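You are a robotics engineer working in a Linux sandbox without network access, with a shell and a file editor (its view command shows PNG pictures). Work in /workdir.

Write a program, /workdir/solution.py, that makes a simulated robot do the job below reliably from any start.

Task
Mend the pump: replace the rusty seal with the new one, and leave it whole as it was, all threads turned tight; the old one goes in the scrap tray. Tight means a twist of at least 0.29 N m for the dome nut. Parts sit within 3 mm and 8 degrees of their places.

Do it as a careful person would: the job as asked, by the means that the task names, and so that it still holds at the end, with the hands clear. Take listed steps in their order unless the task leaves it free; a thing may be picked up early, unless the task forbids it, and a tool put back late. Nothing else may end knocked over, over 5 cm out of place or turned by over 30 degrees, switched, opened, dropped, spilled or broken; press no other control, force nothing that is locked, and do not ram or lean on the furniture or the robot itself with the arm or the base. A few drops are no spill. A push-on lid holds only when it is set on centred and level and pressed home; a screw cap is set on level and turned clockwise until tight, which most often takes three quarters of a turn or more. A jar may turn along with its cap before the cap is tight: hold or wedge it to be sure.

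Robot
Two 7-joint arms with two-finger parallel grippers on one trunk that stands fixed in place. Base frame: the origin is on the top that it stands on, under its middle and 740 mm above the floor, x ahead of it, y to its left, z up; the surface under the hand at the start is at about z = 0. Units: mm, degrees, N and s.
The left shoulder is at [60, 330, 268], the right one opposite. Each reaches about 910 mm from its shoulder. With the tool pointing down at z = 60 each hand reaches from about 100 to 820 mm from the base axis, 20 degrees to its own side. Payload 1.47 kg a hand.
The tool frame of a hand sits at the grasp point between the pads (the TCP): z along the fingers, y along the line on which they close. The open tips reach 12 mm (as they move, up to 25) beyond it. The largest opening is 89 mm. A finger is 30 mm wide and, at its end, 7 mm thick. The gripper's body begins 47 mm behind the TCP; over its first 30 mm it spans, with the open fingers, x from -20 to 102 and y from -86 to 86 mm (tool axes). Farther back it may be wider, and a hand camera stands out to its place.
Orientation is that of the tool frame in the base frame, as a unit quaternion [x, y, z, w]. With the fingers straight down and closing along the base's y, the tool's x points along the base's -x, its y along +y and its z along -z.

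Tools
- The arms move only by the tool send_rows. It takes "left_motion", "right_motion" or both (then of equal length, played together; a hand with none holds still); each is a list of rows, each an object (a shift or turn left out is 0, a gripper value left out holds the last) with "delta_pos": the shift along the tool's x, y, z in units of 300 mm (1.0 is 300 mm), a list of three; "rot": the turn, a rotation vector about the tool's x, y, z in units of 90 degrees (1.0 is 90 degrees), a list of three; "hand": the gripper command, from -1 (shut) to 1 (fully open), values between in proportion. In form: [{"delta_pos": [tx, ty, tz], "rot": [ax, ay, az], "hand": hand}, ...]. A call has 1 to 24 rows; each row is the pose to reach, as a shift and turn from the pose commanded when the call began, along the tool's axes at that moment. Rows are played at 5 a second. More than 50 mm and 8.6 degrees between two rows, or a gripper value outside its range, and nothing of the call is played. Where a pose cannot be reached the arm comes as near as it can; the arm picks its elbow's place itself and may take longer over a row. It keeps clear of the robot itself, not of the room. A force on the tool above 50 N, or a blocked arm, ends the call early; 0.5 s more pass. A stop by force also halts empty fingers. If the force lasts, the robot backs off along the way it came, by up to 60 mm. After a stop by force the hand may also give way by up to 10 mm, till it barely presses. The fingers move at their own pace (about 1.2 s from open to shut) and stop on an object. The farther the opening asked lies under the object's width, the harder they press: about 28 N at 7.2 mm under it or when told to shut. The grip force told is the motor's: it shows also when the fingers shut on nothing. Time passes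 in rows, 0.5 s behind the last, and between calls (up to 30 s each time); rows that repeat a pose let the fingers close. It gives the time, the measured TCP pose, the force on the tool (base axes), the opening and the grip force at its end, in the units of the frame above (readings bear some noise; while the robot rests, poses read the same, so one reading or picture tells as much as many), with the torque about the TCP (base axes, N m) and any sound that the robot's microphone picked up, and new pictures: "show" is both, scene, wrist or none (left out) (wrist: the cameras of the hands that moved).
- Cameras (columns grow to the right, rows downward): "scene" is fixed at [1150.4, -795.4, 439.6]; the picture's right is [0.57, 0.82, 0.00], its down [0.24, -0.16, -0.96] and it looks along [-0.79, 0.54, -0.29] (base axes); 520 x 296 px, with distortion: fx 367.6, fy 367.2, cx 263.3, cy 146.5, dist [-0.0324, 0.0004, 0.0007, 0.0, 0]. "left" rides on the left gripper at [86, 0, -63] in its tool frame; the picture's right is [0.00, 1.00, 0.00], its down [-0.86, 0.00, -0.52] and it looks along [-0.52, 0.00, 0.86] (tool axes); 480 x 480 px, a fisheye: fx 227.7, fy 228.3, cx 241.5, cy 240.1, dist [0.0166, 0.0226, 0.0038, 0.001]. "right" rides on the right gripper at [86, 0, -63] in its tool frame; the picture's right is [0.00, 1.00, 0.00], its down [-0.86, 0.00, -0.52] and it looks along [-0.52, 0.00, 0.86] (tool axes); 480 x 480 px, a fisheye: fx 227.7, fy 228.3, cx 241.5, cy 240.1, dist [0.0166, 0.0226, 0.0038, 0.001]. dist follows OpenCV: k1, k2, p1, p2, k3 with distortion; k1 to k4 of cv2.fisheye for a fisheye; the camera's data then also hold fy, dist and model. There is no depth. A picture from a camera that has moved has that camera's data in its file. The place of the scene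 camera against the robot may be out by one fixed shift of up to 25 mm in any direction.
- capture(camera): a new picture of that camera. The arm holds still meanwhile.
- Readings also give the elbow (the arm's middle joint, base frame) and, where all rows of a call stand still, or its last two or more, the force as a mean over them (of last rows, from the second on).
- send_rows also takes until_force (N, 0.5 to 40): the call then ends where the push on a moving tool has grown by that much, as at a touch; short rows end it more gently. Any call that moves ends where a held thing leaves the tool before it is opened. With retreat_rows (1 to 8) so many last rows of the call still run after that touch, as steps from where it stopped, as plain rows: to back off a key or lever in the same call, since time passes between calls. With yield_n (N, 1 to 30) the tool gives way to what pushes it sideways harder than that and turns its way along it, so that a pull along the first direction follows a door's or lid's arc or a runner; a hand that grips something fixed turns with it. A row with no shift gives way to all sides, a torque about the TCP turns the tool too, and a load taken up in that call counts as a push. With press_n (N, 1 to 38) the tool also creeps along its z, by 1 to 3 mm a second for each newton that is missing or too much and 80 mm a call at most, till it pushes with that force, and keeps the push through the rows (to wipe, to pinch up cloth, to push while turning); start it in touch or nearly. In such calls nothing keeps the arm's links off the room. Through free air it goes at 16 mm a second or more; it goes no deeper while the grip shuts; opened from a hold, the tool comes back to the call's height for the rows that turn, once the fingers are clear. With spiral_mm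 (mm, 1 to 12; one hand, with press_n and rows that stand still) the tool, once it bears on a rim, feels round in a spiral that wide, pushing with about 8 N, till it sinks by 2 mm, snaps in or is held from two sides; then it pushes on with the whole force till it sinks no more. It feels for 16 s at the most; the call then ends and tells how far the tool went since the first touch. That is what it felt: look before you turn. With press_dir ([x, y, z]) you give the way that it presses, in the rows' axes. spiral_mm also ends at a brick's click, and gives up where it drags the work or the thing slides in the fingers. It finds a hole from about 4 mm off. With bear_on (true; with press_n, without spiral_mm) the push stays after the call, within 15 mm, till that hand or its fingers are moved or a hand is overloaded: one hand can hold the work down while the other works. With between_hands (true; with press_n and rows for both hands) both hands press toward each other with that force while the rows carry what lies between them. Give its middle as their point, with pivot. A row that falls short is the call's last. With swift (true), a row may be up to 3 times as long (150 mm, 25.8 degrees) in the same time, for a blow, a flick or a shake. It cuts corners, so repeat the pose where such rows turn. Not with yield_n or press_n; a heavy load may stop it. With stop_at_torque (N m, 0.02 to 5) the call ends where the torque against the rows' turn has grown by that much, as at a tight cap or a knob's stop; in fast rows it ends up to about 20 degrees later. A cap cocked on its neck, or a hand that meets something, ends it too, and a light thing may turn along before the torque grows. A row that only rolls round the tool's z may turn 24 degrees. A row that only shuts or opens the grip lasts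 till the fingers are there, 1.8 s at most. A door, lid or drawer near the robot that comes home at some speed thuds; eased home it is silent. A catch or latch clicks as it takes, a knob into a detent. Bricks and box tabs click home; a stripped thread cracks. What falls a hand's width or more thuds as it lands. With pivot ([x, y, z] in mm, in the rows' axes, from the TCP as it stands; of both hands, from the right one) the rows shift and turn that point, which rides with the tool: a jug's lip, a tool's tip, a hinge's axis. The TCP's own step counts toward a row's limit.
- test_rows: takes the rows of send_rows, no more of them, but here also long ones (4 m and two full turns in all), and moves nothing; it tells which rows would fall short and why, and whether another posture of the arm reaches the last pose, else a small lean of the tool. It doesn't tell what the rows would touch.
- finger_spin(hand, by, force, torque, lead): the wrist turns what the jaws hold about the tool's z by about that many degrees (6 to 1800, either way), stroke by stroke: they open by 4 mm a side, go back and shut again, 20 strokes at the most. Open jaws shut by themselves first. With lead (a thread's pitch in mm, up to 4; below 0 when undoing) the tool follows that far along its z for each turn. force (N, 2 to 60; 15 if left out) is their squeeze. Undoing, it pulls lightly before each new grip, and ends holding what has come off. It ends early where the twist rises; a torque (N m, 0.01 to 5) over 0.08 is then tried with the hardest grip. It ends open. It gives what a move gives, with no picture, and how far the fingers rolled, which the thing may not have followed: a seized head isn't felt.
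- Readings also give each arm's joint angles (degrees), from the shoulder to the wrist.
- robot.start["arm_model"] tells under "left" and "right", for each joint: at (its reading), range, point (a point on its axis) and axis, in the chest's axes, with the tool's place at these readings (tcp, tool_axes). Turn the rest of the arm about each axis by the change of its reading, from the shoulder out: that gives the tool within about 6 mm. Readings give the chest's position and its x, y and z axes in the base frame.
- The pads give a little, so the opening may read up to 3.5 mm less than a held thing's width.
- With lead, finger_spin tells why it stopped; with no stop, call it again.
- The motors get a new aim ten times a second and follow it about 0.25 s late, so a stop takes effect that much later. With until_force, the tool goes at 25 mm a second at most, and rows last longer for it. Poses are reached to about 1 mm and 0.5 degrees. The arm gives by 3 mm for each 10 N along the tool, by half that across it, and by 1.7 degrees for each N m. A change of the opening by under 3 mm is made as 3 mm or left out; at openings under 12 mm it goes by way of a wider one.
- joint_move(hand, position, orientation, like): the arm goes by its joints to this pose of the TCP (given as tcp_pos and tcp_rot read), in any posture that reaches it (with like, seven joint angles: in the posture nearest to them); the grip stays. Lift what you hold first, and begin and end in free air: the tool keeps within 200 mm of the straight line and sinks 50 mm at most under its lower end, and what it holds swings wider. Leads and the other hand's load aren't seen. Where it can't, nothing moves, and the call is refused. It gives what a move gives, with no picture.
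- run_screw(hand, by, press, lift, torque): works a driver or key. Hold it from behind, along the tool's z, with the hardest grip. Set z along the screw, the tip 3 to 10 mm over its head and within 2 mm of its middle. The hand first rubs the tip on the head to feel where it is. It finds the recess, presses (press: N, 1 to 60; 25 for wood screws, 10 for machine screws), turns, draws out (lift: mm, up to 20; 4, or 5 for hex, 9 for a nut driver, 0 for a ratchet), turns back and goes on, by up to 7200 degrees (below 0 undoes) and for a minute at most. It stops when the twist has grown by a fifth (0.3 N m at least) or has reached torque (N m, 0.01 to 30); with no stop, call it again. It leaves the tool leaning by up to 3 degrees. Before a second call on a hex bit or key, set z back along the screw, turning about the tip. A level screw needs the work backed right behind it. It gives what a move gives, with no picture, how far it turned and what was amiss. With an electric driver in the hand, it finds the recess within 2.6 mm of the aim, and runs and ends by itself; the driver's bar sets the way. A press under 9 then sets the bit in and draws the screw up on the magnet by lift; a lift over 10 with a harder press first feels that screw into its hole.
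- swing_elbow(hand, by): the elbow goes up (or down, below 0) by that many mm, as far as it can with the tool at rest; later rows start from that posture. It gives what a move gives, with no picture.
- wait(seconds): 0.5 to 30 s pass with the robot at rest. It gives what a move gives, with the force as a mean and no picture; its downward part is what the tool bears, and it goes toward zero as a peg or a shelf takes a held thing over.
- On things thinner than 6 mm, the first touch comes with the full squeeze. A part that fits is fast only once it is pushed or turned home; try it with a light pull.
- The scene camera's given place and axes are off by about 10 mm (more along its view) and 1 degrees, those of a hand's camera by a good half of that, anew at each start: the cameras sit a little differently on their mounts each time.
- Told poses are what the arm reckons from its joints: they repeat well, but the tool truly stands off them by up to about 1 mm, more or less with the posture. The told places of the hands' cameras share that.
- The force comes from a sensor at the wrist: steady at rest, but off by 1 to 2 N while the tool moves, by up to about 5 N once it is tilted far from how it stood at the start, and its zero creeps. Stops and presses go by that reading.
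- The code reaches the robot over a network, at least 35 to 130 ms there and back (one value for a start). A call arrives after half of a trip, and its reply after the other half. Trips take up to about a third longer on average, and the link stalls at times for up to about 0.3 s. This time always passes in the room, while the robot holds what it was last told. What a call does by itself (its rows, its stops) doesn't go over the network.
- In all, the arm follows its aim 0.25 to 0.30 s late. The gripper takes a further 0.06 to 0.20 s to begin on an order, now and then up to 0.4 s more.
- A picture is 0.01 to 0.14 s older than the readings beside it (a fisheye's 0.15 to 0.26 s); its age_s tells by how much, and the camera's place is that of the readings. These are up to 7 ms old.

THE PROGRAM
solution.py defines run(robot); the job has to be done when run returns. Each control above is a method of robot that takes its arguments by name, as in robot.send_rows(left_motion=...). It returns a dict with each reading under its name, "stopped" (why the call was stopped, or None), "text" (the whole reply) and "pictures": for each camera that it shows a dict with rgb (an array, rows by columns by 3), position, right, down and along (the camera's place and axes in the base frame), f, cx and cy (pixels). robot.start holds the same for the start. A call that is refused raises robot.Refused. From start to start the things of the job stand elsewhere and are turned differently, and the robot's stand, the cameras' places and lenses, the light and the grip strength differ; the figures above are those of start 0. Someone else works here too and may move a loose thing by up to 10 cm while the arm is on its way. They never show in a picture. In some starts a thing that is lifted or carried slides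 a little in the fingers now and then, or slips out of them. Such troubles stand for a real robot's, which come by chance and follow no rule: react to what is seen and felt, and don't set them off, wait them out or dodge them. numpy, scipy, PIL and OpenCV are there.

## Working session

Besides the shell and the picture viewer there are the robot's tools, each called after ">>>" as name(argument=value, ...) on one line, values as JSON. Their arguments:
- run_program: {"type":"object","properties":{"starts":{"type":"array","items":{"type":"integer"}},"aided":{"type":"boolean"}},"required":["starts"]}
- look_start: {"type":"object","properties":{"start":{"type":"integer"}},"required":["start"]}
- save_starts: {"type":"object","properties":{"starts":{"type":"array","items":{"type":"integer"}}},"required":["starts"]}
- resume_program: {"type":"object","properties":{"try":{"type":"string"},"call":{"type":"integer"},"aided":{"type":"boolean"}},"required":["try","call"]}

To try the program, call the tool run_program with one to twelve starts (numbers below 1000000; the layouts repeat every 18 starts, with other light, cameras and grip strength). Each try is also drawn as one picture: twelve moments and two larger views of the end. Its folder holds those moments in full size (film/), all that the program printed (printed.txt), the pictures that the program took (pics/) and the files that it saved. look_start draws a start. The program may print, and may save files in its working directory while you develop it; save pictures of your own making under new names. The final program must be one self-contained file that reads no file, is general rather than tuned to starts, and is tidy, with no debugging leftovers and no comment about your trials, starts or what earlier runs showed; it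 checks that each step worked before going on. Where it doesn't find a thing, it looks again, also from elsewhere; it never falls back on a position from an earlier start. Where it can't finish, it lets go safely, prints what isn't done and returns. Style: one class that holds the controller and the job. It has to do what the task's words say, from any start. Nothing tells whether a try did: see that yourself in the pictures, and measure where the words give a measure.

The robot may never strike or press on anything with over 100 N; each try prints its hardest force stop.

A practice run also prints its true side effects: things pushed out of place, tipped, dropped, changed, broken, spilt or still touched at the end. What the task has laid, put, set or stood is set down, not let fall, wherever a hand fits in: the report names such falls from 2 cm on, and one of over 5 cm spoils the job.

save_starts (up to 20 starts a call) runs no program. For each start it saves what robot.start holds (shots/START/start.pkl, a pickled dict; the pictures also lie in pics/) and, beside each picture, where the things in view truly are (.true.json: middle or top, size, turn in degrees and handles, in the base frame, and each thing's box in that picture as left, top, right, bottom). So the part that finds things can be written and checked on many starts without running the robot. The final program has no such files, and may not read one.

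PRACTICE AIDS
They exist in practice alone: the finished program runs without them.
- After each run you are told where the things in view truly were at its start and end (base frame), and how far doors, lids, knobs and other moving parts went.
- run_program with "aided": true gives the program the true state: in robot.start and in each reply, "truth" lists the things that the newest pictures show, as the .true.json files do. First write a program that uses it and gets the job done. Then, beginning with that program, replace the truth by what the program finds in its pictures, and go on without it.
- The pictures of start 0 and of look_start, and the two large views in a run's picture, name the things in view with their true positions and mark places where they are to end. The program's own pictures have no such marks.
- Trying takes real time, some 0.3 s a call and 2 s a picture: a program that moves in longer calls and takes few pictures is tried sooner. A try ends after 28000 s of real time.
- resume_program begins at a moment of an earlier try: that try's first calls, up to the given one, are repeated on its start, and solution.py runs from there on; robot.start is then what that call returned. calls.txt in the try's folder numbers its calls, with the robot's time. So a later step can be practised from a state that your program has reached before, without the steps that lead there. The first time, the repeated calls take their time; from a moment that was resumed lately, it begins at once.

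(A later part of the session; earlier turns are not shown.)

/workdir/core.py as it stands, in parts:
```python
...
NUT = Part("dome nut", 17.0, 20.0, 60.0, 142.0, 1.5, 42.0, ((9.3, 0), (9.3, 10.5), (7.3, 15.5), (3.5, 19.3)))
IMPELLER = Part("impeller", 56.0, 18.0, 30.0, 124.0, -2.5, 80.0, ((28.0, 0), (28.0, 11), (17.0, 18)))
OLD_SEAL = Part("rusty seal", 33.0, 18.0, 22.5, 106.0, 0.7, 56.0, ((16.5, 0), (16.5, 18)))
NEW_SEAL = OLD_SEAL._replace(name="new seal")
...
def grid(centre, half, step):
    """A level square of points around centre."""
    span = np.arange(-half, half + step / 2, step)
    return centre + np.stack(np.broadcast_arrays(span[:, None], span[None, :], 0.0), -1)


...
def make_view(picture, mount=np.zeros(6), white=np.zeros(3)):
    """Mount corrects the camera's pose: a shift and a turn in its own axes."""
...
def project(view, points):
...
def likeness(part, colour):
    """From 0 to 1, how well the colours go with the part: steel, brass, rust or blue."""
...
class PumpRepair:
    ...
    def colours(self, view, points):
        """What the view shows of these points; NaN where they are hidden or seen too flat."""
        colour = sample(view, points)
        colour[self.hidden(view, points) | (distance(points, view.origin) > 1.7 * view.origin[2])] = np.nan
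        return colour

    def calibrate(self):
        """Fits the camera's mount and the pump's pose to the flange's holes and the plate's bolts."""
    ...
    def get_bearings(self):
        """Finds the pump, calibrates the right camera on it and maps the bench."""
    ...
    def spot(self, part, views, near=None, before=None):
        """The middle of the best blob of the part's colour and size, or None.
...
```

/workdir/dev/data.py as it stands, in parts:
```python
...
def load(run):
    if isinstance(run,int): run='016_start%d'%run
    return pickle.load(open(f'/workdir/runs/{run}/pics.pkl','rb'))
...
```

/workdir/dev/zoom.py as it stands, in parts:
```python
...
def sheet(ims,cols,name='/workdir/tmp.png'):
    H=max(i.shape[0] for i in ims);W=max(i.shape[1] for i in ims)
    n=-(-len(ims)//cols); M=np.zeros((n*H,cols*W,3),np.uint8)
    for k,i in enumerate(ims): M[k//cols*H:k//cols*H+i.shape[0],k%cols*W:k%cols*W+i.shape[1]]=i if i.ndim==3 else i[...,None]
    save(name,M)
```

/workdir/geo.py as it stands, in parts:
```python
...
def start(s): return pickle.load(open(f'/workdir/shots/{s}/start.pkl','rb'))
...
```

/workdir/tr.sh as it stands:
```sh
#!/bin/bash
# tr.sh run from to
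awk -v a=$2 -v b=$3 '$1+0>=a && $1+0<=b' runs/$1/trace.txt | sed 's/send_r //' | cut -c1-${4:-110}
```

>>> run_program(starts=[0,2,7], aided=true)

```text
start 0: the program ran to its end; ended at 1252 s after 636 calls; force stops 0; side effects: none; picture: runs/018_start0/film.png
truly, at the start (base frame, mm): new seal middle [390.0, -75.0, 9.0], turned -23.0 degrees; impeller middle [389.0, -247.0, 133.0], turned 135.0 degrees; dome nut middle [389.0, -247.0, 152.0], turned 135.0 degrees; rusty seal middle [389.0, -247.0, 115.0], turned 135.0 degrees; scrap tray top [537.0, -481.0, 4.0], turned 135.0 degrees; leaflet middle [340.0, -646.0, 133.0], turned 136.0 degrees; spares board middle [198.0, -85.0, 6.0], turned 135.0 degrees; coolant pump middle [389.0, -247.0, 76.0], turned 135.0 degrees
truly, at the end (base frame, mm): new seal middle [389.0, -247.0, 115.0], turned -8.0 degrees; impeller middle [389.0, -248.0, 133.0], turned 134.0 degrees; dome nut middle [389.0, -247.0, 152.0], turned 46.0 degrees; rusty seal middle [537.0, -481.0, 13.0], turned 135.0 degrees; scrap tray top [538.0, -481.0, 4.0], turned 135.0 degrees; scrap tray middle [538.0, -481.0, 14.0], turned 135.0 degrees; leaflet middle [340.0, -646.0, 133.0], turned 136.0 degrees; coolant pump middle [389.0, -247.0, 76.0], turned 135.0 degrees; pump spanner middle [665.0, -340.0, 25.0], turned 166.0 degrees; spanner rest middle [665.0, -340.0, 11.0], turned 166.0 degrees
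0 t0 STEP get_bearings
22 t52 axis [ 389.7 -246.8] yaw 45.0 ([389.0, -247.0, 76.0], 135.0, 0) seal [390. -72.] tray [ 534. -475.]
22 t52 STEP take_off dome nut
31 t66 proud dome nut 0.2 0.0
53 t98 axis [ 389.6 -247.3]
61 t107 wring 1 [-0.02, 0.2, 0.13, 0.11, 0.04, 0.1, -0.01, 0.03] 17.2
68 t283 set_down dome nut [338.   6.] 180 0.0
83 t310 STEP take_off impeller
92 t321 proud impeller 1.1 0.0
117 t352 set_down impeller [ 736. -470.] 118 0.0
134 t383 STEP take_off rusty seal
143 t395 proud rusty seal 0.8 0.0
183 t444 set_down rusty seal [ 538.5 -481.5] 135 0.0
205 t478 STEP press_on new seal
216 t495 locate new seal right [390.8 -73.6   9.8] [0. 0. 1.] ([390.0, -75.0, 9.0], -23.0, 0)
216 t495 reach new seal [390.8 -73.6   9.8] 168 0.0
Setback: the jaws shut to 0 mm, not on the new seal
245 t549 locate new seal right [388.1   1.3   9.5] [0. 0. 1.] ([388.0, 0.0, 9.0], -23.0, 0)
245 t549 reach new seal [388.1   1.3   9.5] 175 0.0
253 t562 w 33.9 [387.6   1.5  26.5]
253 t562 set_down new seal [ 714. -578.] 109 0.0
270 t596 locate new seal right [ 712.3 -579.4    9.4] [0. 0. 1.] ([711.0, -580.0, 9.0], -90.0, 0)
349 t698 proud new seal 1.0 25
349 t698 STEP press_on impeller
360 t715 locate impeller right [ 736.6 -470.9   12.7] [0. 0. 1.] ([735.0, -471.0, 9.0], 119.0, 0)
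440 t820 proud impeller 0.7 25
440 t820 STEP screw_on dome nut
484 t893 locate dome nut right [336.   8.  10.] None ([337.0, 5.0, 10.0], 1.0, 0)
484 t893 reach dome nut [336.   8.  10.] 181 0.0
493 t907 w 16.8 [335.8   8.1  26.6]
493 t907 set_down dome nut [378. -20.] 174 0.0
508 t930 locate dome nut right [377.5 -20.5   7. ] [0. 0. 1.] ([379.0, -22.0, 10.0], -6.0, 0)
   ! 528 stopped in row 10 (right hand): the held thing left the tool; the commanded pose is now the measured one
Setback: stopped in row 10 (right hand): the held thing left the tool; the commanded pose is now the measured one
541 t979 locate dome nut right [375.8 -19.9   6.8] [0. 0. 1.] ([377.0, -21.0, 10.0], -6.0, 0)
606 t1215 proud dome nut 0.2 0.0
631 t1244 wring -1 [0.39, 0.27, 0.35, 0.25, 0.22, 0.32, 0.24, 0.25] 19.1
634 t1248 STEP let_go
635 t1249 STEP rest
The pump is mended.
elbow min -298 t 1251.5 calls 636 cpu 13

start 2: the program ran to its end; ended at 1202 s after 609 calls; force stops 0; side effects: none; picture: runs/018_start2/film.png
truly, at the start (base frame, mm): new seal middle [186.0, -186.0, 21.0], turned 50.0 degrees; impeller middle [389.0, -247.0, 133.0], turned 135.0 degrees; dome nut middle [389.0, -247.0, 152.0], turned 135.0 degrees; rusty seal middle [389.0, -247.0, 115.0], turned 135.0 degrees; scrap tray top [537.0, -481.0, 4.0], turned 135.0 degrees; coolant pump middle [389.0, -247.0, 76.0], turned 135.0 degrees; leaflet middle [300.0, -663.0, 133.0], turned 136.0 degrees
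truly, at the end (base frame, mm): new seal middle [389.0, -247.0, 115.0], turned 81.0 degrees; impeller middle [389.0, -247.0, 133.0], turned 136.0 degrees; dome nut middle [389.0, -247.0, 152.0], turned 45.0 degrees; rusty seal middle [536.0, -481.0, 13.0], turned 135.0 degrees; scrap tray top [538.0, -481.0, 4.0], turned 135.0 degrees; scrap tray middle [538.0, -481.0, 14.0], turned 135.0 degrees; coolant pump middle [389.0, -247.0, 76.0], turned 135.0 degrees; leaflet middle [300.0, -663.0, 133.0], turned 136.0 degrees; pump spanner middle [575.0, -218.0, 25.0], turned 118.0 degrees; spanner rest middle [575.0, -218.0, 11.0], turned 118.0 degrees
0 t0 STEP get_bearings
22 t52 axis [ 388.8 -247.6] yaw 44.6 ([389.0, -247.0, 76.0], 135.0, 0) seal [ 184. -184.] tray [ 530.5 -476.5]
22 t52 STEP take_off dome nut
31 t66 proud dome nut -0.4 0.0
49 t94 axis [ 388.9 -247.3]
57 t102 wring 1 [0.18, 0.31, 0.14, 0.17, 0.11, 0.06, 0.06, 0.07] 17.3
62 t277 set_down dome nut [338. -30.] 177 0.0
80 t306 STEP take_off impeller
86 t315 proud impeller 0.2 0.0
107 t341 set_down impeller [242.  14.] 192 0.0
121 t366 STEP take_off rusty seal
127 t376 proud rusty seal 0.2 0.0
166 t423 set_down rusty seal [ 536.5 -481.5] 135 0.0
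188 t457 STEP press_on new seal
213 t503 locate new seal left [ 185.2 -186.2   21.4] [0. 0. 1.] ([186.0, -186.0, 21.0], 50.0, 0)
213 t503 reach new seal [ 185.2 -186.2   21.4] 124 0.0
Setback: the jaws shut to 0 mm, not on the new seal
246 t565 locate new seal left [ 215.5 -122.7   21.1] [0. 0. 1.] ([217.0, -123.0, 21.0], 55.0, 0)
246 t565 reach new seal [ 215.5 -122.7   21.1] 109 0.0
256 t581 w 33.7 [ 215.8 -123.3   36.9]
256 t581 set_down new seal [332.  48.] 134 0.0
   ! 257 stopped in row 8 (left hand): the held thing left the tool; the commanded pose is now the measured one
Setback: stopped in row 8 (left hand): the held thing left the tool; the commanded pose is now the measured one
272 t612 locate new seal left [ 213.4 -121.2   21.2] [0. 0. 1.] ([215.0, -121.0, 21.0], 49.0, 0)
272 t612 reach new seal [ 213.4 -121.2   21.2] 109 0.0
282 t628 w 32.8 [ 213.2 -121.5   36.6]
282 t628 set_down new seal [332.  48.] 134 0.0
298 t660 locate new seal right [331.8  47.3   9.8] [0. 0. 1.] ([332.0, 48.0, 9.0], 74.0, 0)
365 t745 proud new seal 0.0 25
365 t745 STEP press_on impeller
379 t765 locate impeller right [243.3  14.5  13.4] [0. 0. 1.] ([243.0, 15.0, 9.0], -168.0, 0)
471 t875 proud impeller 3.7 25
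   ! 492 stopped in row 2 (right hand): the held thing left the tool; the commanded pose is now the measured one
506 t916 proud impeller -0.1 28
506 t916 STEP screw_on dome nut
517 t931 locate dome nut right [335.3 -30.5   7.4] [0. 0. 1.] ([337.0, -30.0, 10.0], -2.0, 0)
581 t1168 proud dome nut -0.5 0.0
604 t1194 wring -1 [0.28, 0.38, 0.33, 0.36, 0.34, 0.33, 0.26, 0.2] 18.7
607 t1198 STEP let_go
608 t1199 STEP rest
The pump is mended.
elbow min -294 t 1201.6 calls 609 cpu 9

start 7: the program ran to its end; ended at 1020 s after 519 calls; force stops 0; side effects: none; picture: runs/018_start7/film.png
truly, at the start (base frame, mm): new seal middle [276.0, -90.0, 15.0], turned -29.0 degrees; impeller middle [389.0, -247.0, 133.0], turned 135.0 degrees; dome nut middle [389.0, -247.0, 152.0], turned 135.0 degrees; rusty seal middle [389.0, -247.0, 115.0], turned 135.0 degrees; scrap tray top [537.0, -481.0, 4.0], turned 135.0 degrees; leaflet middle [434.0, -691.0, 133.0], turned 142.0 degrees; scrap tray middle [537.0, -481.0, 14.0], turned 135.0 degrees; coolant pump middle [389.0, -247.0, 76.0], turned 135.0 degrees; spares board middle [188.0, -63.0, 6.0], turned 146.0 degrees
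truly, at the end (base frame, mm): new seal middle [389.0, -248.0, 115.0], turned 1.0 degrees; impeller middle [389.0, -247.0, 133.0], turned 135.0 degrees; dome nut middle [389.0, -247.0, 152.0], turned 46.0 degrees; rusty seal middle [537.0, -482.0, 13.0], turned 135.0 degrees; scrap tray top [538.0, -481.0, 4.0], turned 135.0 degrees; scrap tray middle [538.0, -481.0, 14.0], turned 135.0 degrees; leaflet middle [434.0, -691.0, 133.0], turned 142.0 degrees; pump spanner middle [601.0, -328.0, 25.0], turned 124.0 degrees; coolant pump middle [389.0, -247.0, 76.0], turned 135.0 degrees; spanner rest middle [601.0, -328.0, 11.0], turned 124.0 degrees
0 t0 STEP get_bearings
22 t51 axis [ 388.9 -247.8] yaw 44.6 ([389.0, -247.0, 76.0], 135.0, 0) seal [280. -92.] tray [ 531.5 -476.5]
22 t51 STEP take_off dome nut
29 t63 proud dome nut -0.3 0.0
52 t95 axis [ 389.  -247.3]
60 t102 wring 1 [0.28, 0.35, 0.29, 0.07, 0.21, 0.15, 0.13, 0.05] 17.2
65 t275 set_down dome nut [378. -20.] 174 0.0
83 t304 STEP take_off impeller
92 t315 proud impeller 0.4 0.0
114 t342 set_down impeller [ 736. -522.] 114 0.0
131 t373 STEP take_off rusty seal
140 t385 proud rusty seal 0.3 0.0
184 t436 set_down rusty seal [ 537.5 -482.5] 135 0.0
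206 t468 STEP press_on new seal
218 t487 locate new seal right [277.  -92.1  16. ] [0. 0. 1.] ([276.0, -90.0, 15.0], -29.0, 27)
218 t487 reach new seal [277.  -92.1  16. ] 148 -8.0
229 t504 w 33.1 [279.7 -93.6  35.6]
229 t504 set_down new seal [286.  78.] 191 -8.0
247 t532 locate new seal right [278.3  76.    9.6] [0. 0. 1.] ([279.0, 76.0, 9.0], 5.0, 0)
322 t624 proud new seal 0.1 25
322 t624 STEP press_on impeller
336 t644 locate impeller right [ 735.9 -522.4   11.9] [0. 0. 1.] ([736.0, -522.0, 9.0], 114.0, 0)
417 t743 proud impeller 0.1 25
417 t743 STEP screw_on dome nut
430 t760 locate dome nut right [375.5 -20.6   5.9] [0. 0. 1.] ([378.0, -20.0, 10.0], -6.0, 0)
496 t992 proud dome nut -0.3 0.0
513 t1012 wring -1 [0.36, 0.3, 0.34, 0.3, 0.27, 0.31, 0.23, 0.23] 19.1
517 t1017 STEP let_go
518 t1018 STEP rest
The pump is mended.
elbow min -297 t 1020.1 calls 519 cpu 7
```

View /workdir/runs/018_start0/film.png

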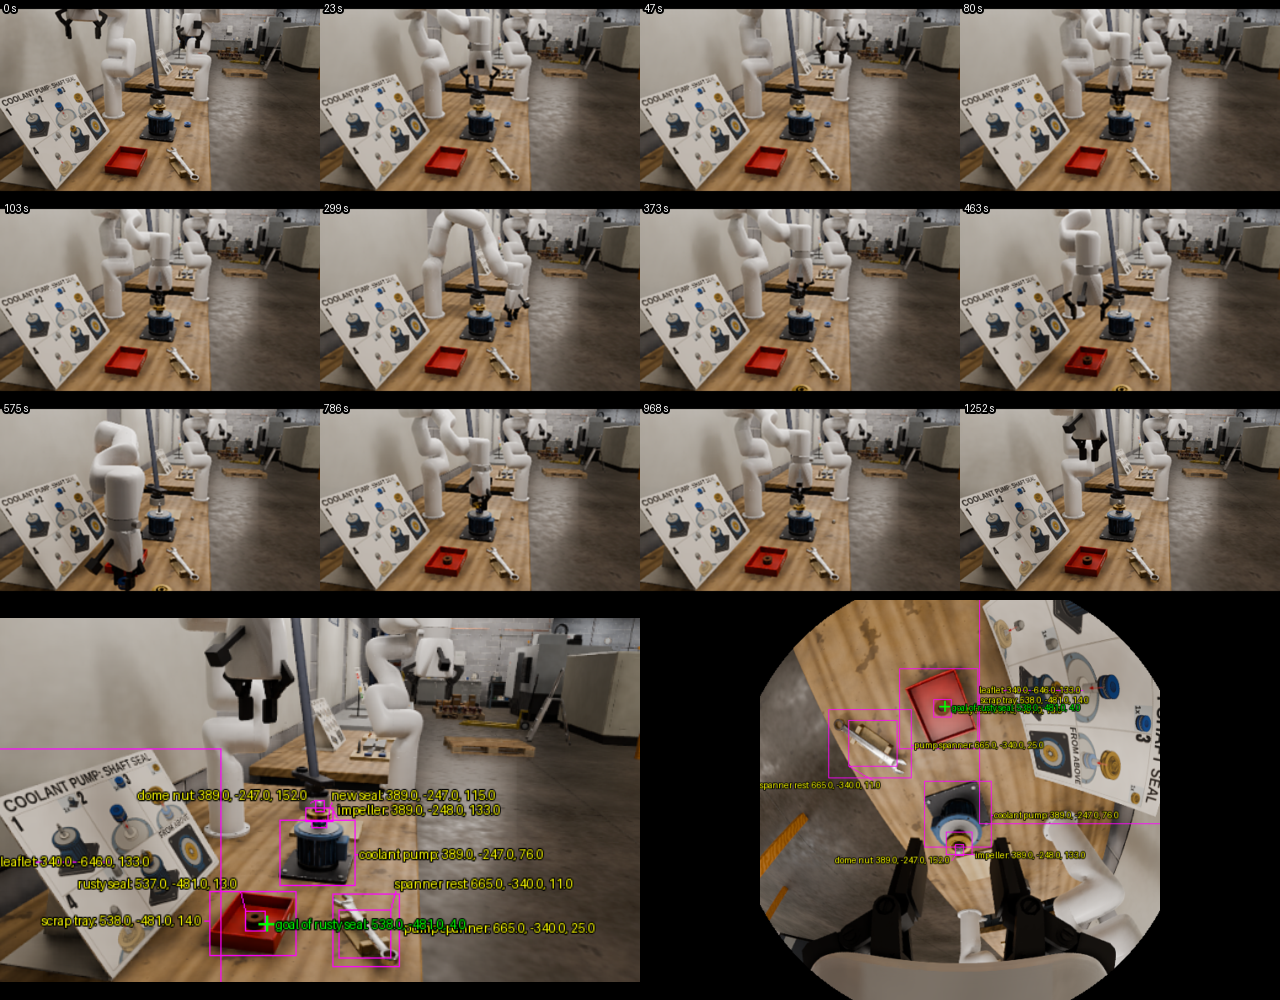

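```bash
cd /workdir && ls runs/018_start0 && ./tr.sh 018_start0 440 540 150
```

```text
calls.txt
film
film.png
pics
pics.pkl
printed.txt
solution.py
trace.txt
440 820.2 r [388.9, -247.9, 200.6] y144 F [-0.4, 0.0, -0.3] Tz -0.01 w 17.2 e-282 l-0 
441 821.6 r [389.6, -246.7, 199.4] y144 F [-0.4, -0.1, -0.4] Tz -0.01 w 0.0 e-278 l-0 
442 822.6 r [389.6, -246.7, 199.4] y144 F [-0.5, 0.0, -0.4] Tz -0.01 w 0.0 e-278 l-0 
443 823.6 r [390.2, -247.6, 194.4] y144 F [-0.4, 0.2, -0.3] Tz 0.0 w 0.0 e-276 l-0 
444 824.6 r [389.2, -246.9, 194.6] y144 F [-0.4, 0.0, -0.1] Tz -0.01 w 0.0 e-278 l0 
445 825.7 r [389.2, -247.0, 195.3] y144 F [-0.6, -0.1, -0.2] Tz -0.01 w 0.0 e-276 l-0 
446 826.7 r [390.4, -247.4, 195.3] y144 F [-0.6, -0.2, -0.4] Tz 0.0 w 0.0 e-277 l0 
447 828.3 r [390.0, -247.8, 179.2] y144 F [-0.6, 0.0, -0.2] Tz 0.0 w 0.0 e-271 l-0 
448 829.5 r [389.6, -247.5, 200.0] y144 F [-0.5, 0.0, -0.2] Tz 0.0 w 0.0 e-280 l-0 
449 832.4 r [339.1, 6.5, 79.6] y135 F [-0.5, -0.1, -0.3] Tz 0.0 w 88.9 e-100 l0 
450 833.4 r [339.1, 6.7, 80.4] y135 F [-0.4, 0.1, -0.4] Tz 0.0 w 88.9 e-101 l-0 
452 837.9 r [337.6, 5.7, 79.9] y226 F [-0.4, 0.0, -0.3] Tz 0.0 w 88.9 e-101 l0 
453 838.9 r [337.7, 5.6, 79.9] y226 F [-0.5, 0.0, -0.4] Tz 0.0 w 88.9 e-101 l0 
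455 841.3 r [386.2, -158.0, 199.1] y233 F [-0.5, 0.1, -0.3] Tz 0.0 w 88.9 e-233 l-0 
456 842.3 r [386.2, -158.0, 199.2] y233 F [-0.5, 0.1, -0.3] Tz 0.0 w 88.9 e-233 l-0 
458 846.8 r [385.8, -157.5, 200.0] y323 F [-0.5, -0.2, -0.4] Tz 0.0 w 88.9 e-240 l0 
459 847.8 r [385.8, -157.5, 200.0] y323 F [-0.4, -0.1, -0.4] Tz 0.0 w 88.9 e-240 l0 
461 849.4 r [389.6, -247.7, 230.9] y329 F [-0.6, 0.1, -0.4] Tz 0.0 w 88.9 e-297 l0 
462 850.4 r [389.5, -247.5, 230.4] y329 F [-0.5, 0.0, -0.6] Tz 0.0 w 88.9 e-296 l0 
464 854.9 r [390.0, -247.5, 279.8] y239 F [-0.5, -0.1, -0.3] Tz 0.0 w 88.9 e-283 l0 
465 855.9 r [390.1, -247.5, 280.0] y239 F [-0.6, -0.1, -0.3] Tz 0.0 w 88.9 e-283 l0 
467 860.6 r [389.5, -247.9, 229.6] y149 F [-0.6, -0.2, -0.2] Tz 0.01 w 88.9 e-257 l-0 
468 861.6 r [389.6, -247.8, 229.9] y149 F [-0.5, -0.2, -0.2] Tz 0.01 w 88.9 e-257 l-0 
470 866.1 r [389.3, -246.7, 279.5] y59 F [-0.6, 0.0, -0.4] Tz 0.0 w 88.9 e-244 l-0 
471 867.1 r [389.5, -246.5, 279.8] y59 F [-0.7, -0.2, -0.4] Tz 0.0 w 88.9 e-244 l-0 
473 872.4 r [400.1, -79.7, 329.3] y166 F [-0.7, -0.3, -0.4] Tz 0.0 w 88.9 e-192 l0 
474 873.5 r [400.1, -79.9, 329.5] y166 F [-0.6, -0.1, -0.4] Tz 0.0 w 88.9 e-192 l0 
476 877.0 r [579.5, -420.5, 328.7] y120 F [-0.6, -0.2, -0.3] Tz 0.0 w 88.9 e-128 l-0 
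477 878.0 r [579.3, -420.1, 328.9] y120 F [-0.5, -0.2, -0.3] Tz 0.0 w 88.9 e-129 l-0 
479 886.2 r [337.6, 8.0, 77.9] y135 F [-0.6, -0.2, -0.4] Tz -0.01 w 88.9 e-97 l0 
480 887.2 r [337.8, 7.6, 78.0] y135 F [-0.7, -0.4, -0.3] Tz -0.01 w 88.9 e-97 l0 
482 891.8 r [335.7, 8.4, 79.9] y226 F [-0.6, -0.4, -0.3] Tz 0.0 w 88.9 e-98 l0 
483 892.8 r [335.6, 8.4, 79.9] y226 F [-0.5, -0.4, -0.2] Tz 0.0 w 88.9 e-98 l-0 
485 895.6 r [336.2, 7.4, 80.0] y181 F [-0.7, -0.2, -0.4] Tz -0.01 w 42.1 e-99 l-0 
486 896.6 r [336.2, 7.4, 80.0] y181 F [-0.6, -0.1, -0.4] Tz -0.01 w 42.1 e-99 l-0 
487 899.3 r [335.9, 7.4, 38.1] y181 F [-0.6, 0.0, -0.3] Tz 0.0 w 42.1 e-69 l-0 
488 901.0 r [336.2, 7.9, 24.7] y181 F [-0.3, -0.5, 0.4] Tz 0.0 w 42.1 e-59 l-0 U
489 902.2 r [336.0, 8.2, 24.7] y181 F [-1.1, -1.1, 1.3] Tz -0.01 w 42.1 e-58 l-0 U
490 903.2 r [336.4, 7.6, 26.9] y181 F [-0.5, -0.2, -0.3] Tz -0.01 w 42.1 e-61 l0 
491 904.2 r [335.6, 8.1, 26.7] y181 F [-0.6, -0.3, -0.4] Tz -0.02 w 42.1 e-60 l0 
492 905.3 r [335.9, 8.2, 26.7] y181 F [-0.4, -0.2, -0.4] Tz 0.0 w 42.1 e-59 l-0 
493 906.9 r [335.8, 8.1, 26.6] y181 F [-0.7, -0.2, -0.4] Tz 0.0 w 16.8 e-59 l-0 
494 909.1 r [336.3, 8.1, 80.5] y181 F [-0.5, 0.0, -0.6] Tz 0.0 w 16.8 e-98 l-0 
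495 910.6 r [378.4, -20.7, 94.4] y174 F [-0.5, 0.0, -0.6] Tz -0.01 w 16.8 e-103 l0 
496 912.4 r [377.5, -20.7, 53.0] y174 F [-0.5, -0.1, -0.4] Tz 0.0 w 16.8 e-78 l0 
497 914.6 r [378.3, -20.0, 27.9] y174 F [-0.4, -0.4, 0.1] Tz 0.0 w 16.8 e-60 l0 U
498 915.8 r [378.4, -19.7, 27.9] y174 F [-0.7, -0.4, 0.2] Tz -0.01 w 16.8 e-59 l0 U
499 916.6 r [378.6, -20.8, 28.7] y174 F [-0.5, -0.2, -0.5] Tz 0.0 w 16.8 e-60 l-0 
500 918.0 r [378.5, -20.7, 28.6] y174 F [-0.5, -0.1, -0.2] Tz 0.0 w 30.4 e-60 l-0 
501 919.6 r [378.1, -20.0, 63.4] y174 F [-0.5, 0.0, -0.4] Tz 0.0 w 30.4 e-83 l-0 
502 920.9 r [377.8, -20.4, 94.1] y174 F [-0.4, -0.1, -0.2] Tz -0.01 w 30.4 e-104 l0 
503 923.5 r [377.8, -20.5, 94.3] y129 F [-0.6, -0.2, -0.5] Tz -0.01 w 88.9 e-104 l-0 
504 924.5 r [377.8, -20.5, 94.2] y130 F [-0.7, 0.0, -0.3] Tz -0.01 w 88.9 e-104 l-0 
506 929.0 r [378.3, -19.9, 94.0] y219 F [-0.6, 0.1, -0.2] Tz 0.0 w 88.9 e-103 l0 
507 930.0 r [378.4, -19.7, 94.3] y219 F [-0.5, -0.2, -0.3] Tz 0.0 w 88.9 e-103 l0 
509 932.1 r [377.7, -20.5, 94.0] y234 F [-0.5, -0.1, -0.4] Tz 0.01 w 42.5 e-105 l0 
510 933.1 r [377.7, -20.5, 94.0] y234 F [-0.4, 0.0, -0.3] Tz 0.0 w 42.5 e-105 l0 
511 936.5 r [377.2, -20.5, 37.5] y234 F [-0.5, 0.0, -0.3] Tz 0.0 w 42.5 e-67 l0 
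512 938.3 r [378.1, -20.6, 24.7] y234 F [-0.6, -0.4, 0.5] Tz 0.01 w 42.5 e-58 l0 U
513 939.5 r [377.2, -20.3, 24.5] y234 F [-0.7, -0.5, 0.7] Tz 0.01 w 42.5 e-58 l0 U
514 940.5 r [377.2, -20.4, 26.6] y234 F [-0.5, -0.2, -0.4] Tz 0.0 w 42.5 e-59 l0 
515 942.3 r [377.4, -20.3, 26.8] y234 F [-0.2, 0.3, 0.2] Tz -0.01 w 16.8 e-59 l-0 
516 943.5 r [377.4, -20.3, 26.7] y234 F [-0.4, 0.0, -0.2] Tz 0.0 w 29.2 e-59 l-0 
517 945.8 r [378.1, -20.7, 26.9] y114 F [-0.4, -0.1, -0.1] Tz -0.01 w 29.2 e-59 l0 
518 946.8 r [377.9, -20.6, 26.7] y114 F [-0.4, 0.1, -0.3] Tz 0.0 w 29.2 e-59 l0 
519 947.8 r [377.2, -20.1, 26.8] y114 F [-0.5, -0.1, -0.3] Tz -0.01 w 29.2 e-58 l-0 
520 949.4 r [377.3, -20.1, 26.7] y114 F [-0.5, -0.2, -0.4] Tz 0.0 w 16.8 e-58 l-0 
521 950.8 r [377.2, -20.1, 26.6] y114 F [-0.4, -0.1, -0.3] Tz -0.01 w 29.2 e-58 l-0 
522 952.4 r [376.8, -20.4, 26.8] y174 F [-0.4, -0.1, -0.5] Tz 0.01 w 29.2 e-59 l-0 
523 953.4 r [377.0, -20.4, 27.0] y174 F [-0.5, 0.0, -0.4] Tz 0.0 w 29.2 e-59 l-0 
524 954.4 r [377.6, -19.6, 26.9] y174 F [-0.5, 0.0, -0.4] Tz 0.0 w 29.2 e-58 l-0 
525 955.4 r [377.5, -21.1, 26.5] y174 F [-0.5, 0.1, -0.4] Tz 0.0 w 29.2 e-59 l0 
526 956.4 r [377.0, -19.5, 26.6] y174 F [-0.5, 0.1, -0.4] Tz 0.0 w 29.2 e-59 l0 
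527 957.4 r [377.2, -19.5, 26.6] y174 F [-0.6, 0.2, -0.2] Tz 0.0 w 16.8 e-58 l-0 
528 960.3 r [377.5, -20.2, 93.9] y174 F [-0.4, 0.1, -0.6] Tz 0.0 w 0.0 e-103 l-0 U stopped in row 10 (right hand): the held thing left the tool; the c
529 961.1 r [377.4, -20.2, 93.8] y174 F [-0.5, 0.0, -0.6] Tz 0.0 w 0.0 e-103 l-0 
530 963.9 r [389.5, -247.4, 200.8] y144 F [-0.4, 0.2, -0.4] Tz -0.01 w 0.0 e-250 l0 
531 964.9 r [389.8, -247.1, 200.7] y144 F [-0.6, 0.0, -0.4] Tz -0.01 w 0.0 e-250 l0 
532 965.9 r [389.4, -247.1, 195.9] y144 F [-0.4, 0.0, -0.1] Tz -0.01 w 0.0 e-249 l0 
533 966.9 r [389.5, -247.0, 195.1] y144 F [-0.6, -0.1, -0.2] Tz 0.0 w 0.0 e-249 l0 
534 968.3 r [389.6, -246.8, 179.6] y144 F [-0.4, 0.0, -0.3] Tz 0.0 w 0.0 e-242 l-0 
535 969.5 r [389.8, -247.2, 200.5] y144 F [-0.4, 0.0, -0.4] Tz -0.01 w 0.0 e-250 l0 
536 972.2 r [376.7, -19.8, 92.6] y130 F [-0.4, 0.0, -0.4] Tz 0.0 w 88.9 e-102 l0 
537 973.2 r [376.7, -20.3, 92.7] y130 F [-0.3, -0.1, -0.4] Tz 0.0 w 88.9 e-103 l0 
539 977.7 r [377.2, -20.4, 94.8] y219 F [-0.5, 0.0, -0.3] Tz 0.01 w 88.9 e-103 l-0 
540 978.7 r [377.3, -20.4, 94.8] y219 F [-0.4, 0.1, -0.3] Tz 0.01 w 88.9 e-103 l-0 
```

```bash
cd /workdir && cat dev/t2.py dev/data.py dev/zoom.py | head -120; ls -la runs/018_start0/pics.pkl; python3 - <<'EOF'
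import pickle
P=pickle.load(open('/workdir/runs/018_start0/pics.pkl','rb'))
for i,p in enumerate(P): print(i,p['n'],p['tag'],list(p['pictures']),p['now'] and p['now']['right_tcp_pos'])
EOF
```

```text
import time,sys,warnings
from core import *
from dev.data import load,T,RUNS
from dev.zoom import sheet
import geo
np.set_printoptions(precision=1,suppress=True,linewidth=200)
class Fake:
    def __init__(s,st): s.start=st
class Off(PumpRepair):
    def use(s,h): s.hand=h
    def V(s,ps): return [make_view(p['pictures'][s.hand],*s.camera.get(s.hand,())) for p in ps]
    def look_round_pump(s): return s.V([p for p in s.P if p['tag']=='calib' and s.hand in p['pictures']])
    def look_over_bench(s): return s.V([p for p in s.P if p['tag']=='over ref'])
def setup(r):
    P=load(r); st=dict(geo.start(r)); st['pictures']=P[0]['pictures']; a=Off(Fake(st)); a.P=P; a.get_bearings()
    if any('left' in p['pictures'] for p in P[1:]): a.hand='left'; a.calibrate(); a.hand='right'
    return a
def show(a):
    im=cv2.applyColorMap(np.uint8(np.clip(a.relief**.5*20,0,255)),cv2.COLORMAP_TURBO)[...,::-1].copy()
    px=lambda xy:tuple(np.int32((xy[:2]-a.bench[0,0,:2])/CELL)[::-1].tolist())
    for p in (NUT,IMPELLER):
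        a.lies_at[p]=a.free_spot(p); cv2.circle(im,px(a.lies_at[p]),int(p.width/4),(255,255,255),1)
    cv2.circle(im,px(a.free_spot(NEW_SEAL)),8,(255,0,255),1)
    if NEW_SEAL in a.lies_at: cv2.circle(im,px(a.lies_at[NEW_SEAL]),8,(0,255,0),1)
    cv2.circle(im,px(a.tray[0]),3,(255,0,0),-1)
    for p in(NUT,IMPELLER): a.lies_at.pop(p)
    return im
if __name__=='__main__':
  ims=[]
  for r in RUNS:
    t0=time.time(); a=setup(r); t=T(a.P[1])
    print(r,'%.1fs'%(time.time()-t0),'axis',a.axis-t['coolant pump']['centre'][:2],'yaw %.1f'%a.pump_yaw,'seal',a.lies_at.get(NEW_SEAL,np.zeros(2))-t['new seal']['centre'][:2],'tray',a.tray[0]-t['scrap tray']['centre'][:2],'%.0f'%a.tray.yaw,a.camera['right'][0],np.round(a.camera['right'][1]*100))
    ims.append(show(a))
    C=[p for p in a.P if p['tag'].startswith('close')]
    for p,q in zip(C[::2],C[1::2]):
        name=p['tag'][6:]; part={x.name:x for x in(NUT,IMPELLER,NEW_SEAL,OLD_SEAL)}[name]; a.hand=list(p['pictures'])[0]; V=a.V([p,q]); tt=T(q).get(name); tr=np.array(tt['centre'])
        if tr[2]>60: continue
        t0=time.time(); c=a.spot(part,V,near=tr[:2]+[20,10])
        if c is None: print('   ',name,'NONE',tr); continue
        f,up=a.fit_pose(part,V,c); print('   ',a.hand[0],name,tr,tt['tilt'],'spot',c-tr,'fit',f-tr,up,'%.1fs'%(time.time()-t0),'room %.0f'%a.height_at(f,a.room(part)),a.best_grasp(part,f))
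  sheet(ims,4)
import pickle,glob,json,numpy as np,cv2,os
from scipy.spatial.transform import Rotation
RUNS=[0,1,3,5,6,7,10,12]
def load(run):
    if isinstance(run,int): run='016_start%d'%run
    return pickle.load(open(f'/workdir/runs/{run}/pics.pkl','rb'))
def T(p): return {t['name']:t for t in p['truth'] or [] if 'centre' in t}
import pickle,sys,numpy as np,cv2
sys.path.insert(0,'/workdir')
from geo import *
def crops(run,tags,name,size=50,sc=5):
    out=[]
    for p in pickle.load(open(f'/workdir/runs/{run}/pics.pkl','rb')):
        if not any(p['tag'].startswith(t) for t in tags): continue
        T={t['name']:t for t in p['truth'] or [] if 'centre' in t}
        if name not in T: continue
        for c,q in p['pictures'].items():
            u,v=project(q,T[name]['centre'])[0]
            im=cv2.getRectSubPix(q['rgb'],(2*size,2*size),(float(u),float(v)))
            im=cv2.resize(im,None,fx=sc,fy=sc,interpolation=cv2.INTER_CUBIC); cv2.putText(im,f"{run[4:]} {p['n']} {p['tag']}",(3,14),0,.5,(255,255,0),1); out.append(im)
    return out
def sheet(ims,cols,name='/workdir/tmp.png'):
    H=max(i.shape[0] for i in ims);W=max(i.shape[1] for i in ims)
    n=-(-len(ims)//cols); M=np.zeros((n*H,cols*W,3),np.uint8)
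    for k,i in enumerate(ims): M[k//cols*H:k//cols*H+i.shape[0],k%cols*W:k%cols*W+i.shape[1]]=i if i.ndim==3 else i[...,None]
    save(name,M)
-rw-r--r-- 1 agent agent 26837266 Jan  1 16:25 runs/018_start0/pics.pkl
0 0  ['scene', 'right', 'left'] None
1 7 get_bearings ['right'] [390.0, -251.6, 230.5]
2 10 get_bearings ['right'] [389.6, -252.6, 279.8]
3 13 get_bearings ['right'] [389.9, -252.2, 230.0]
4 16 get_bearings ['right'] [389.9, -251.7, 279.6]
5 19 get_bearings ['right'] [399.9, -80.4, 330.4]
6 22 get_bearings ['right'] [579.9, -420.0, 329.0]
7 180 take_off ['right'] [538.5, -445.1, 169.8]
8 183 take_off ['right'] [509.9, -456.7, 170.4]
9 194 take_off ['right'] [542.3, -451.8, 169.9]
10 197 take_off ['right'] [514.8, -463.2, 170.2]
11 213 locate new seal ['right'] [389.2, -71.6, 135.5]
12 216 locate new seal ['right'] [389.9, -72.1, 135.1]
13 236 locate new seal ['right'] [390.1, -73.9, 135.1]
14 239 locate new seal ['right'] [390.6, -73.9, 136.0]
15 242 locate new seal ['right'] [385.4, 1.8, 79.9]
16 245 locate new seal ['right'] [386.3, 2.0, 80.4]
17 267 locate new seal ['right'] [714.0, -577.9, 79.5]
18 270 locate new seal ['right'] [713.4, -577.9, 80.2]
19 357 locate impeller ['right'] [735.6, -470.6, 80.3]
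20 360 locate impeller ['right'] [736.5, -470.3, 80.1]
21 451 locate dome nut ['right'] [339.1, 6.7, 80.4]
22 454 locate dome nut ['right'] [337.7, 5.6, 79.9]
23 457 locate dome nut ['right'] [386.2, -158.0, 199.2]
24 460 locate dome nut ['right'] [385.8, -157.5, 200.0]
25 463 locate dome nut ['right'] [389.5, -247.5, 230.4]
26 466 locate dome nut ['right'] [390.1, -247.5, 280.0]
27 469 locate dome nut ['right'] [389.6, -247.8, 229.9]
28 472 locate dome nut ['right'] [389.5, -246.5, 279.8]
29 475 locate dome nut ['right'] [400.1, -79.9, 329.5]
30 478 locate dome nut ['right'] [579.3, -420.1, 328.9]
31 481 locate dome nut ['right'] [337.8, 7.6, 78.0]
32 484 locate dome nut ['right'] [335.6, 8.4, 79.9]
33 505 locate dome nut ['right'] [377.8, -20.5, 94.2]
34 508 locate dome nut ['right'] [378.4, -19.7, 94.3]
35 538 locate dome nut ['right'] [376.7, -20.3, 92.7]
36 541 locate dome nut ['right'] [377.3, -20.4, 94.8]
```

```bash
cd /workdir && cat > dev/off.py <<'EOF'
import pickle,time,re,sys,glob
from core import *
from dev.zoom import sheet
np.set_printoptions(precision=1,suppress=True,linewidth=200)
PARTS={x.name:x for x in(NUT,IMPELLER,NEW_SEAL,OLD_SEAL)}
START=pickle.load(open('/workdir/shots/0/start.pkl','rb'))
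def T(p): return {t['name']:t for t in p['truth'] or [] if 'centre' in t}
class Fake:
    def __init__(s,st): s.start=st
class Off(PumpRepair):
    def use(s,h): s.hand=h
    def V(s,ps):
        ps=[s.P[p] if isinstance(p,int) else p for p in ps]
        return [make_view(q,*s.camera.get(h,())) for p in ps for h,q in p['pictures'].items()]
    def look_round_pump(s): return s.V([p for p in s.P[1:] if s.hand in p['pictures']][:4])
    def look_over_bench(s): return s.V(s.P[5:7])
def setup(run):
    P=pickle.load(open(f'/workdir/runs/{run}/pics.pkl','rb')); st=dict(START); st['pictures']=P[0]['pictures']; a=Off(Fake(st)); a.P=P; a.get_bearings()
    if any('left' in p['pictures'] for p in P[1:]): a.hand='left'; a.calibrate(); a.hand='right'
    return a
def crop(view,pt,size=50,sc=4,text=''):
    u,v=project(view,np.array(pt,float))
    im=cv2.getRectSubPix(view.picture['rgb'],(2*size,2*size),(float(u),float(v)))
    im=cv2.resize(im,None,fx=sc,fy=sc,interpolation=cv2.INTER_CUBIC); cv2.putText(im,text,(3,14),0,.5,(255,255,0),1); return im
def grey(x,sc=2): return cv2.resize(np.uint8(np.clip(np.nan_to_num(x,nan=.15),0,1)*255),None,fx=sc,fy=sc,interpolation=cv2.INTER_NEAREST)
def rgb(c,sc=2): return cv2.resize(np.uint8(np.clip(np.nan_to_num(np.exp(c)),0,255)),None,fx=sc,fy=sc,interpolation=cv2.INTER_NEAREST)
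EOF
python3 - <<'EOF'
from dev.off import *
a=setup('018_start0')
ims=[]
for ids in([21,22],[31,32],[33,34]):
    V=a.V(ids); c=np.array(T(a.P[ids[0]])['dome nut']['centre'])
    print(ids,c,a.spot(NUT,V,near=c[:2]))
    for v in V: ims.append(crop(v,c))
    for v in V: ims.append(grey(likeness(NUT,a.colours(v,grid(c,50,.5)))))
sheet(ims,4)
EOF
```

```text
[21, 22] [337.   5.  10.] [ 385. -159.   10.]
[31, 32] [337.   5.  10.] [ 383. -159.   10.]
[33, 34] [379. -22.  10.] [377. -20.  10.]
```

View /workdir/tmp.png

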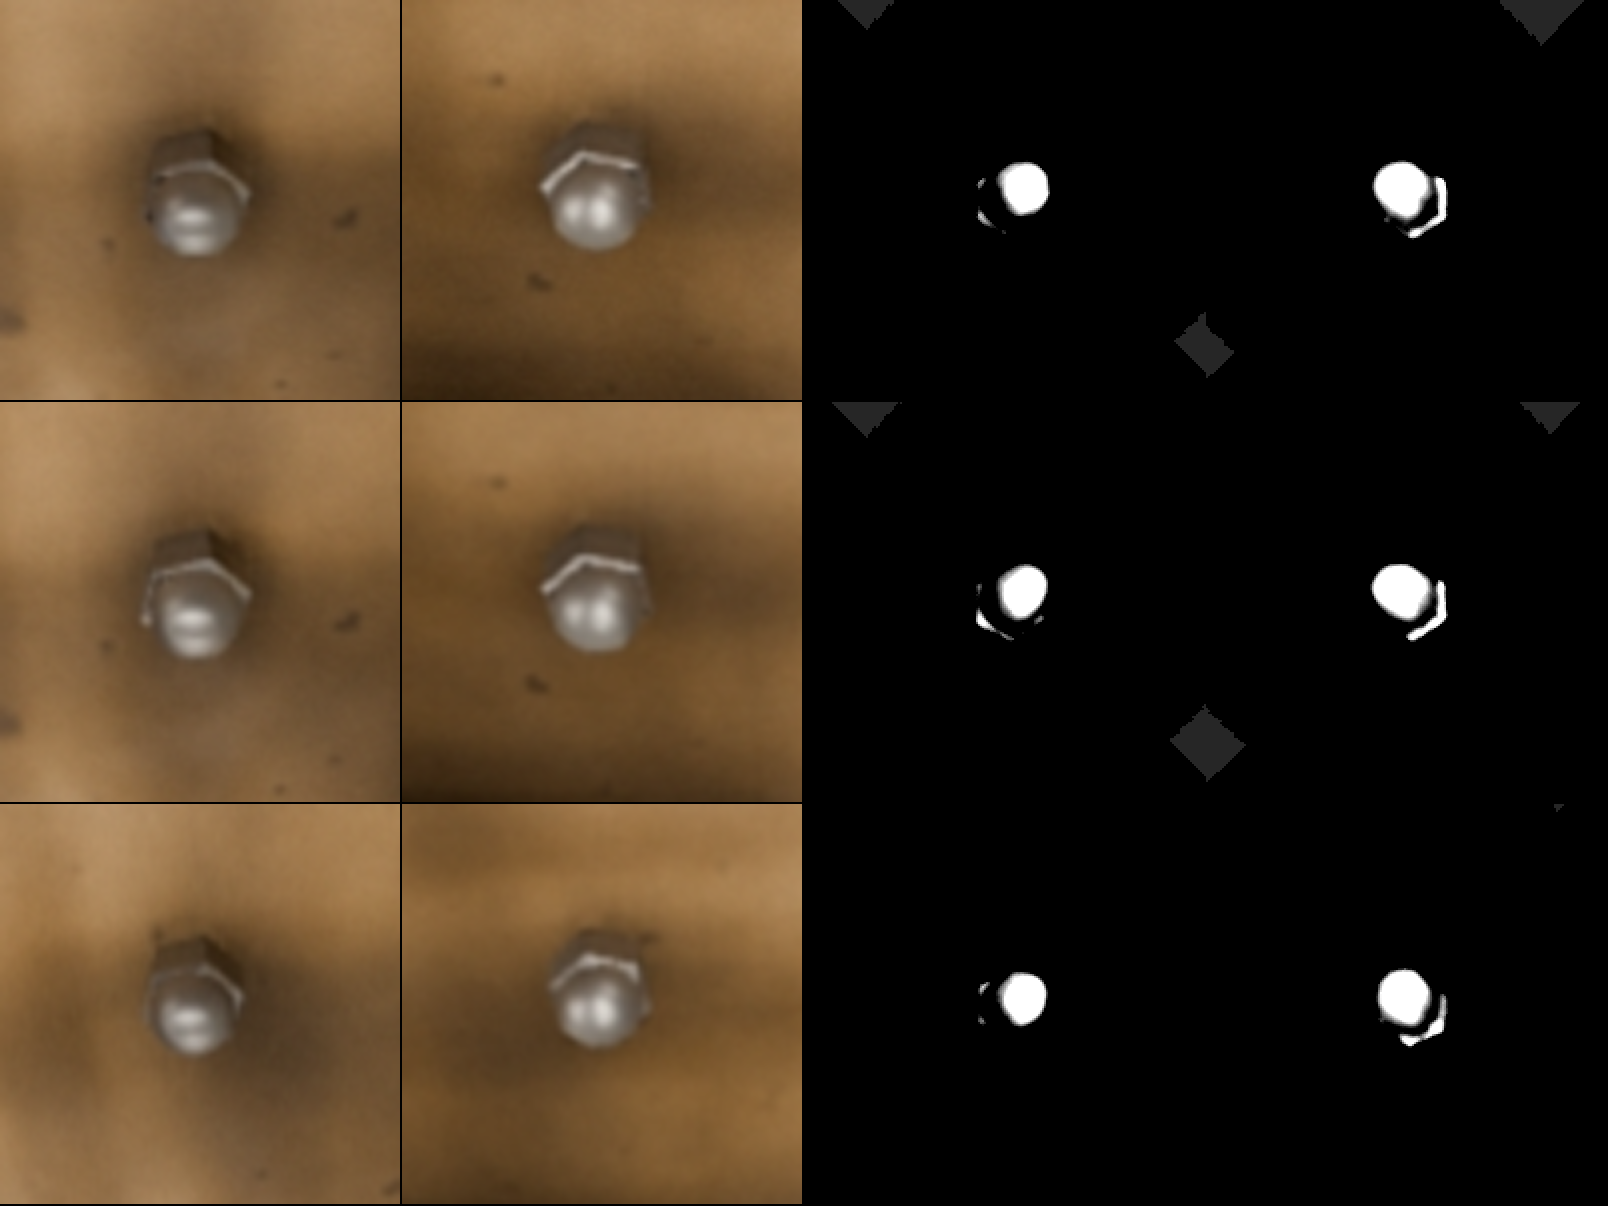

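```bash
cd /workdir && python3 - <<'EOF'
from dev.off import *
ims=[]
a=setup('018_start0')
for i in(17,18): ims.append(crop(a.V([i])[0],T(a.P[i])['new seal']['centre'],50,4))
for i in(19,20): ims.append(crop(a.V([i])[0],T(a.P[i])['impeller']['centre'],66,3))
for i in(9,10): ims.append(crop(a.V([i])[0],T(a.P[i])['rusty seal']['centre'],33,6))
v=a.V([6])[0]; ims.append(crop(v,T(a.P[6])['leaflet']['centre'],100,2))
a=setup('018_start7')
for i,p in enumerate(a.P):
    if p['tag']=='locate new seal': ims.append(crop(a.V([i])[0],T(p)['new seal']['centre'],33,6)); break
sheet(ims,4)
print(T(a.P[1])['new seal'],T(a.P[1])['impeller'],T(a.P[1])['dome nut'])
EOF
```

```text
{'name': 'new seal', 'centre': [276.0, -90.0, 15.0], 'size': [33.0, 33.0, 18.0], 'yaw': -29.0, 'tilt': 27, 'foot_top_z': [-1.0, 32.0]} {'name': 'impeller', 'centre': [389.0, -247.0, 133.0], 'size': [56.0, 56.0, 18.0], 'yaw': 135.0, 'tilt': 0, 'foot_top_z': [124.0, 142.0]} {'name': 'dome nut', 'centre': [389.0, -247.0, 152.0], 'size': [20.0, 17.0, 20.0], 'yaw': 135.0, 'tilt': 0, 'foot_top_z': [142.0, 162.0]}
```

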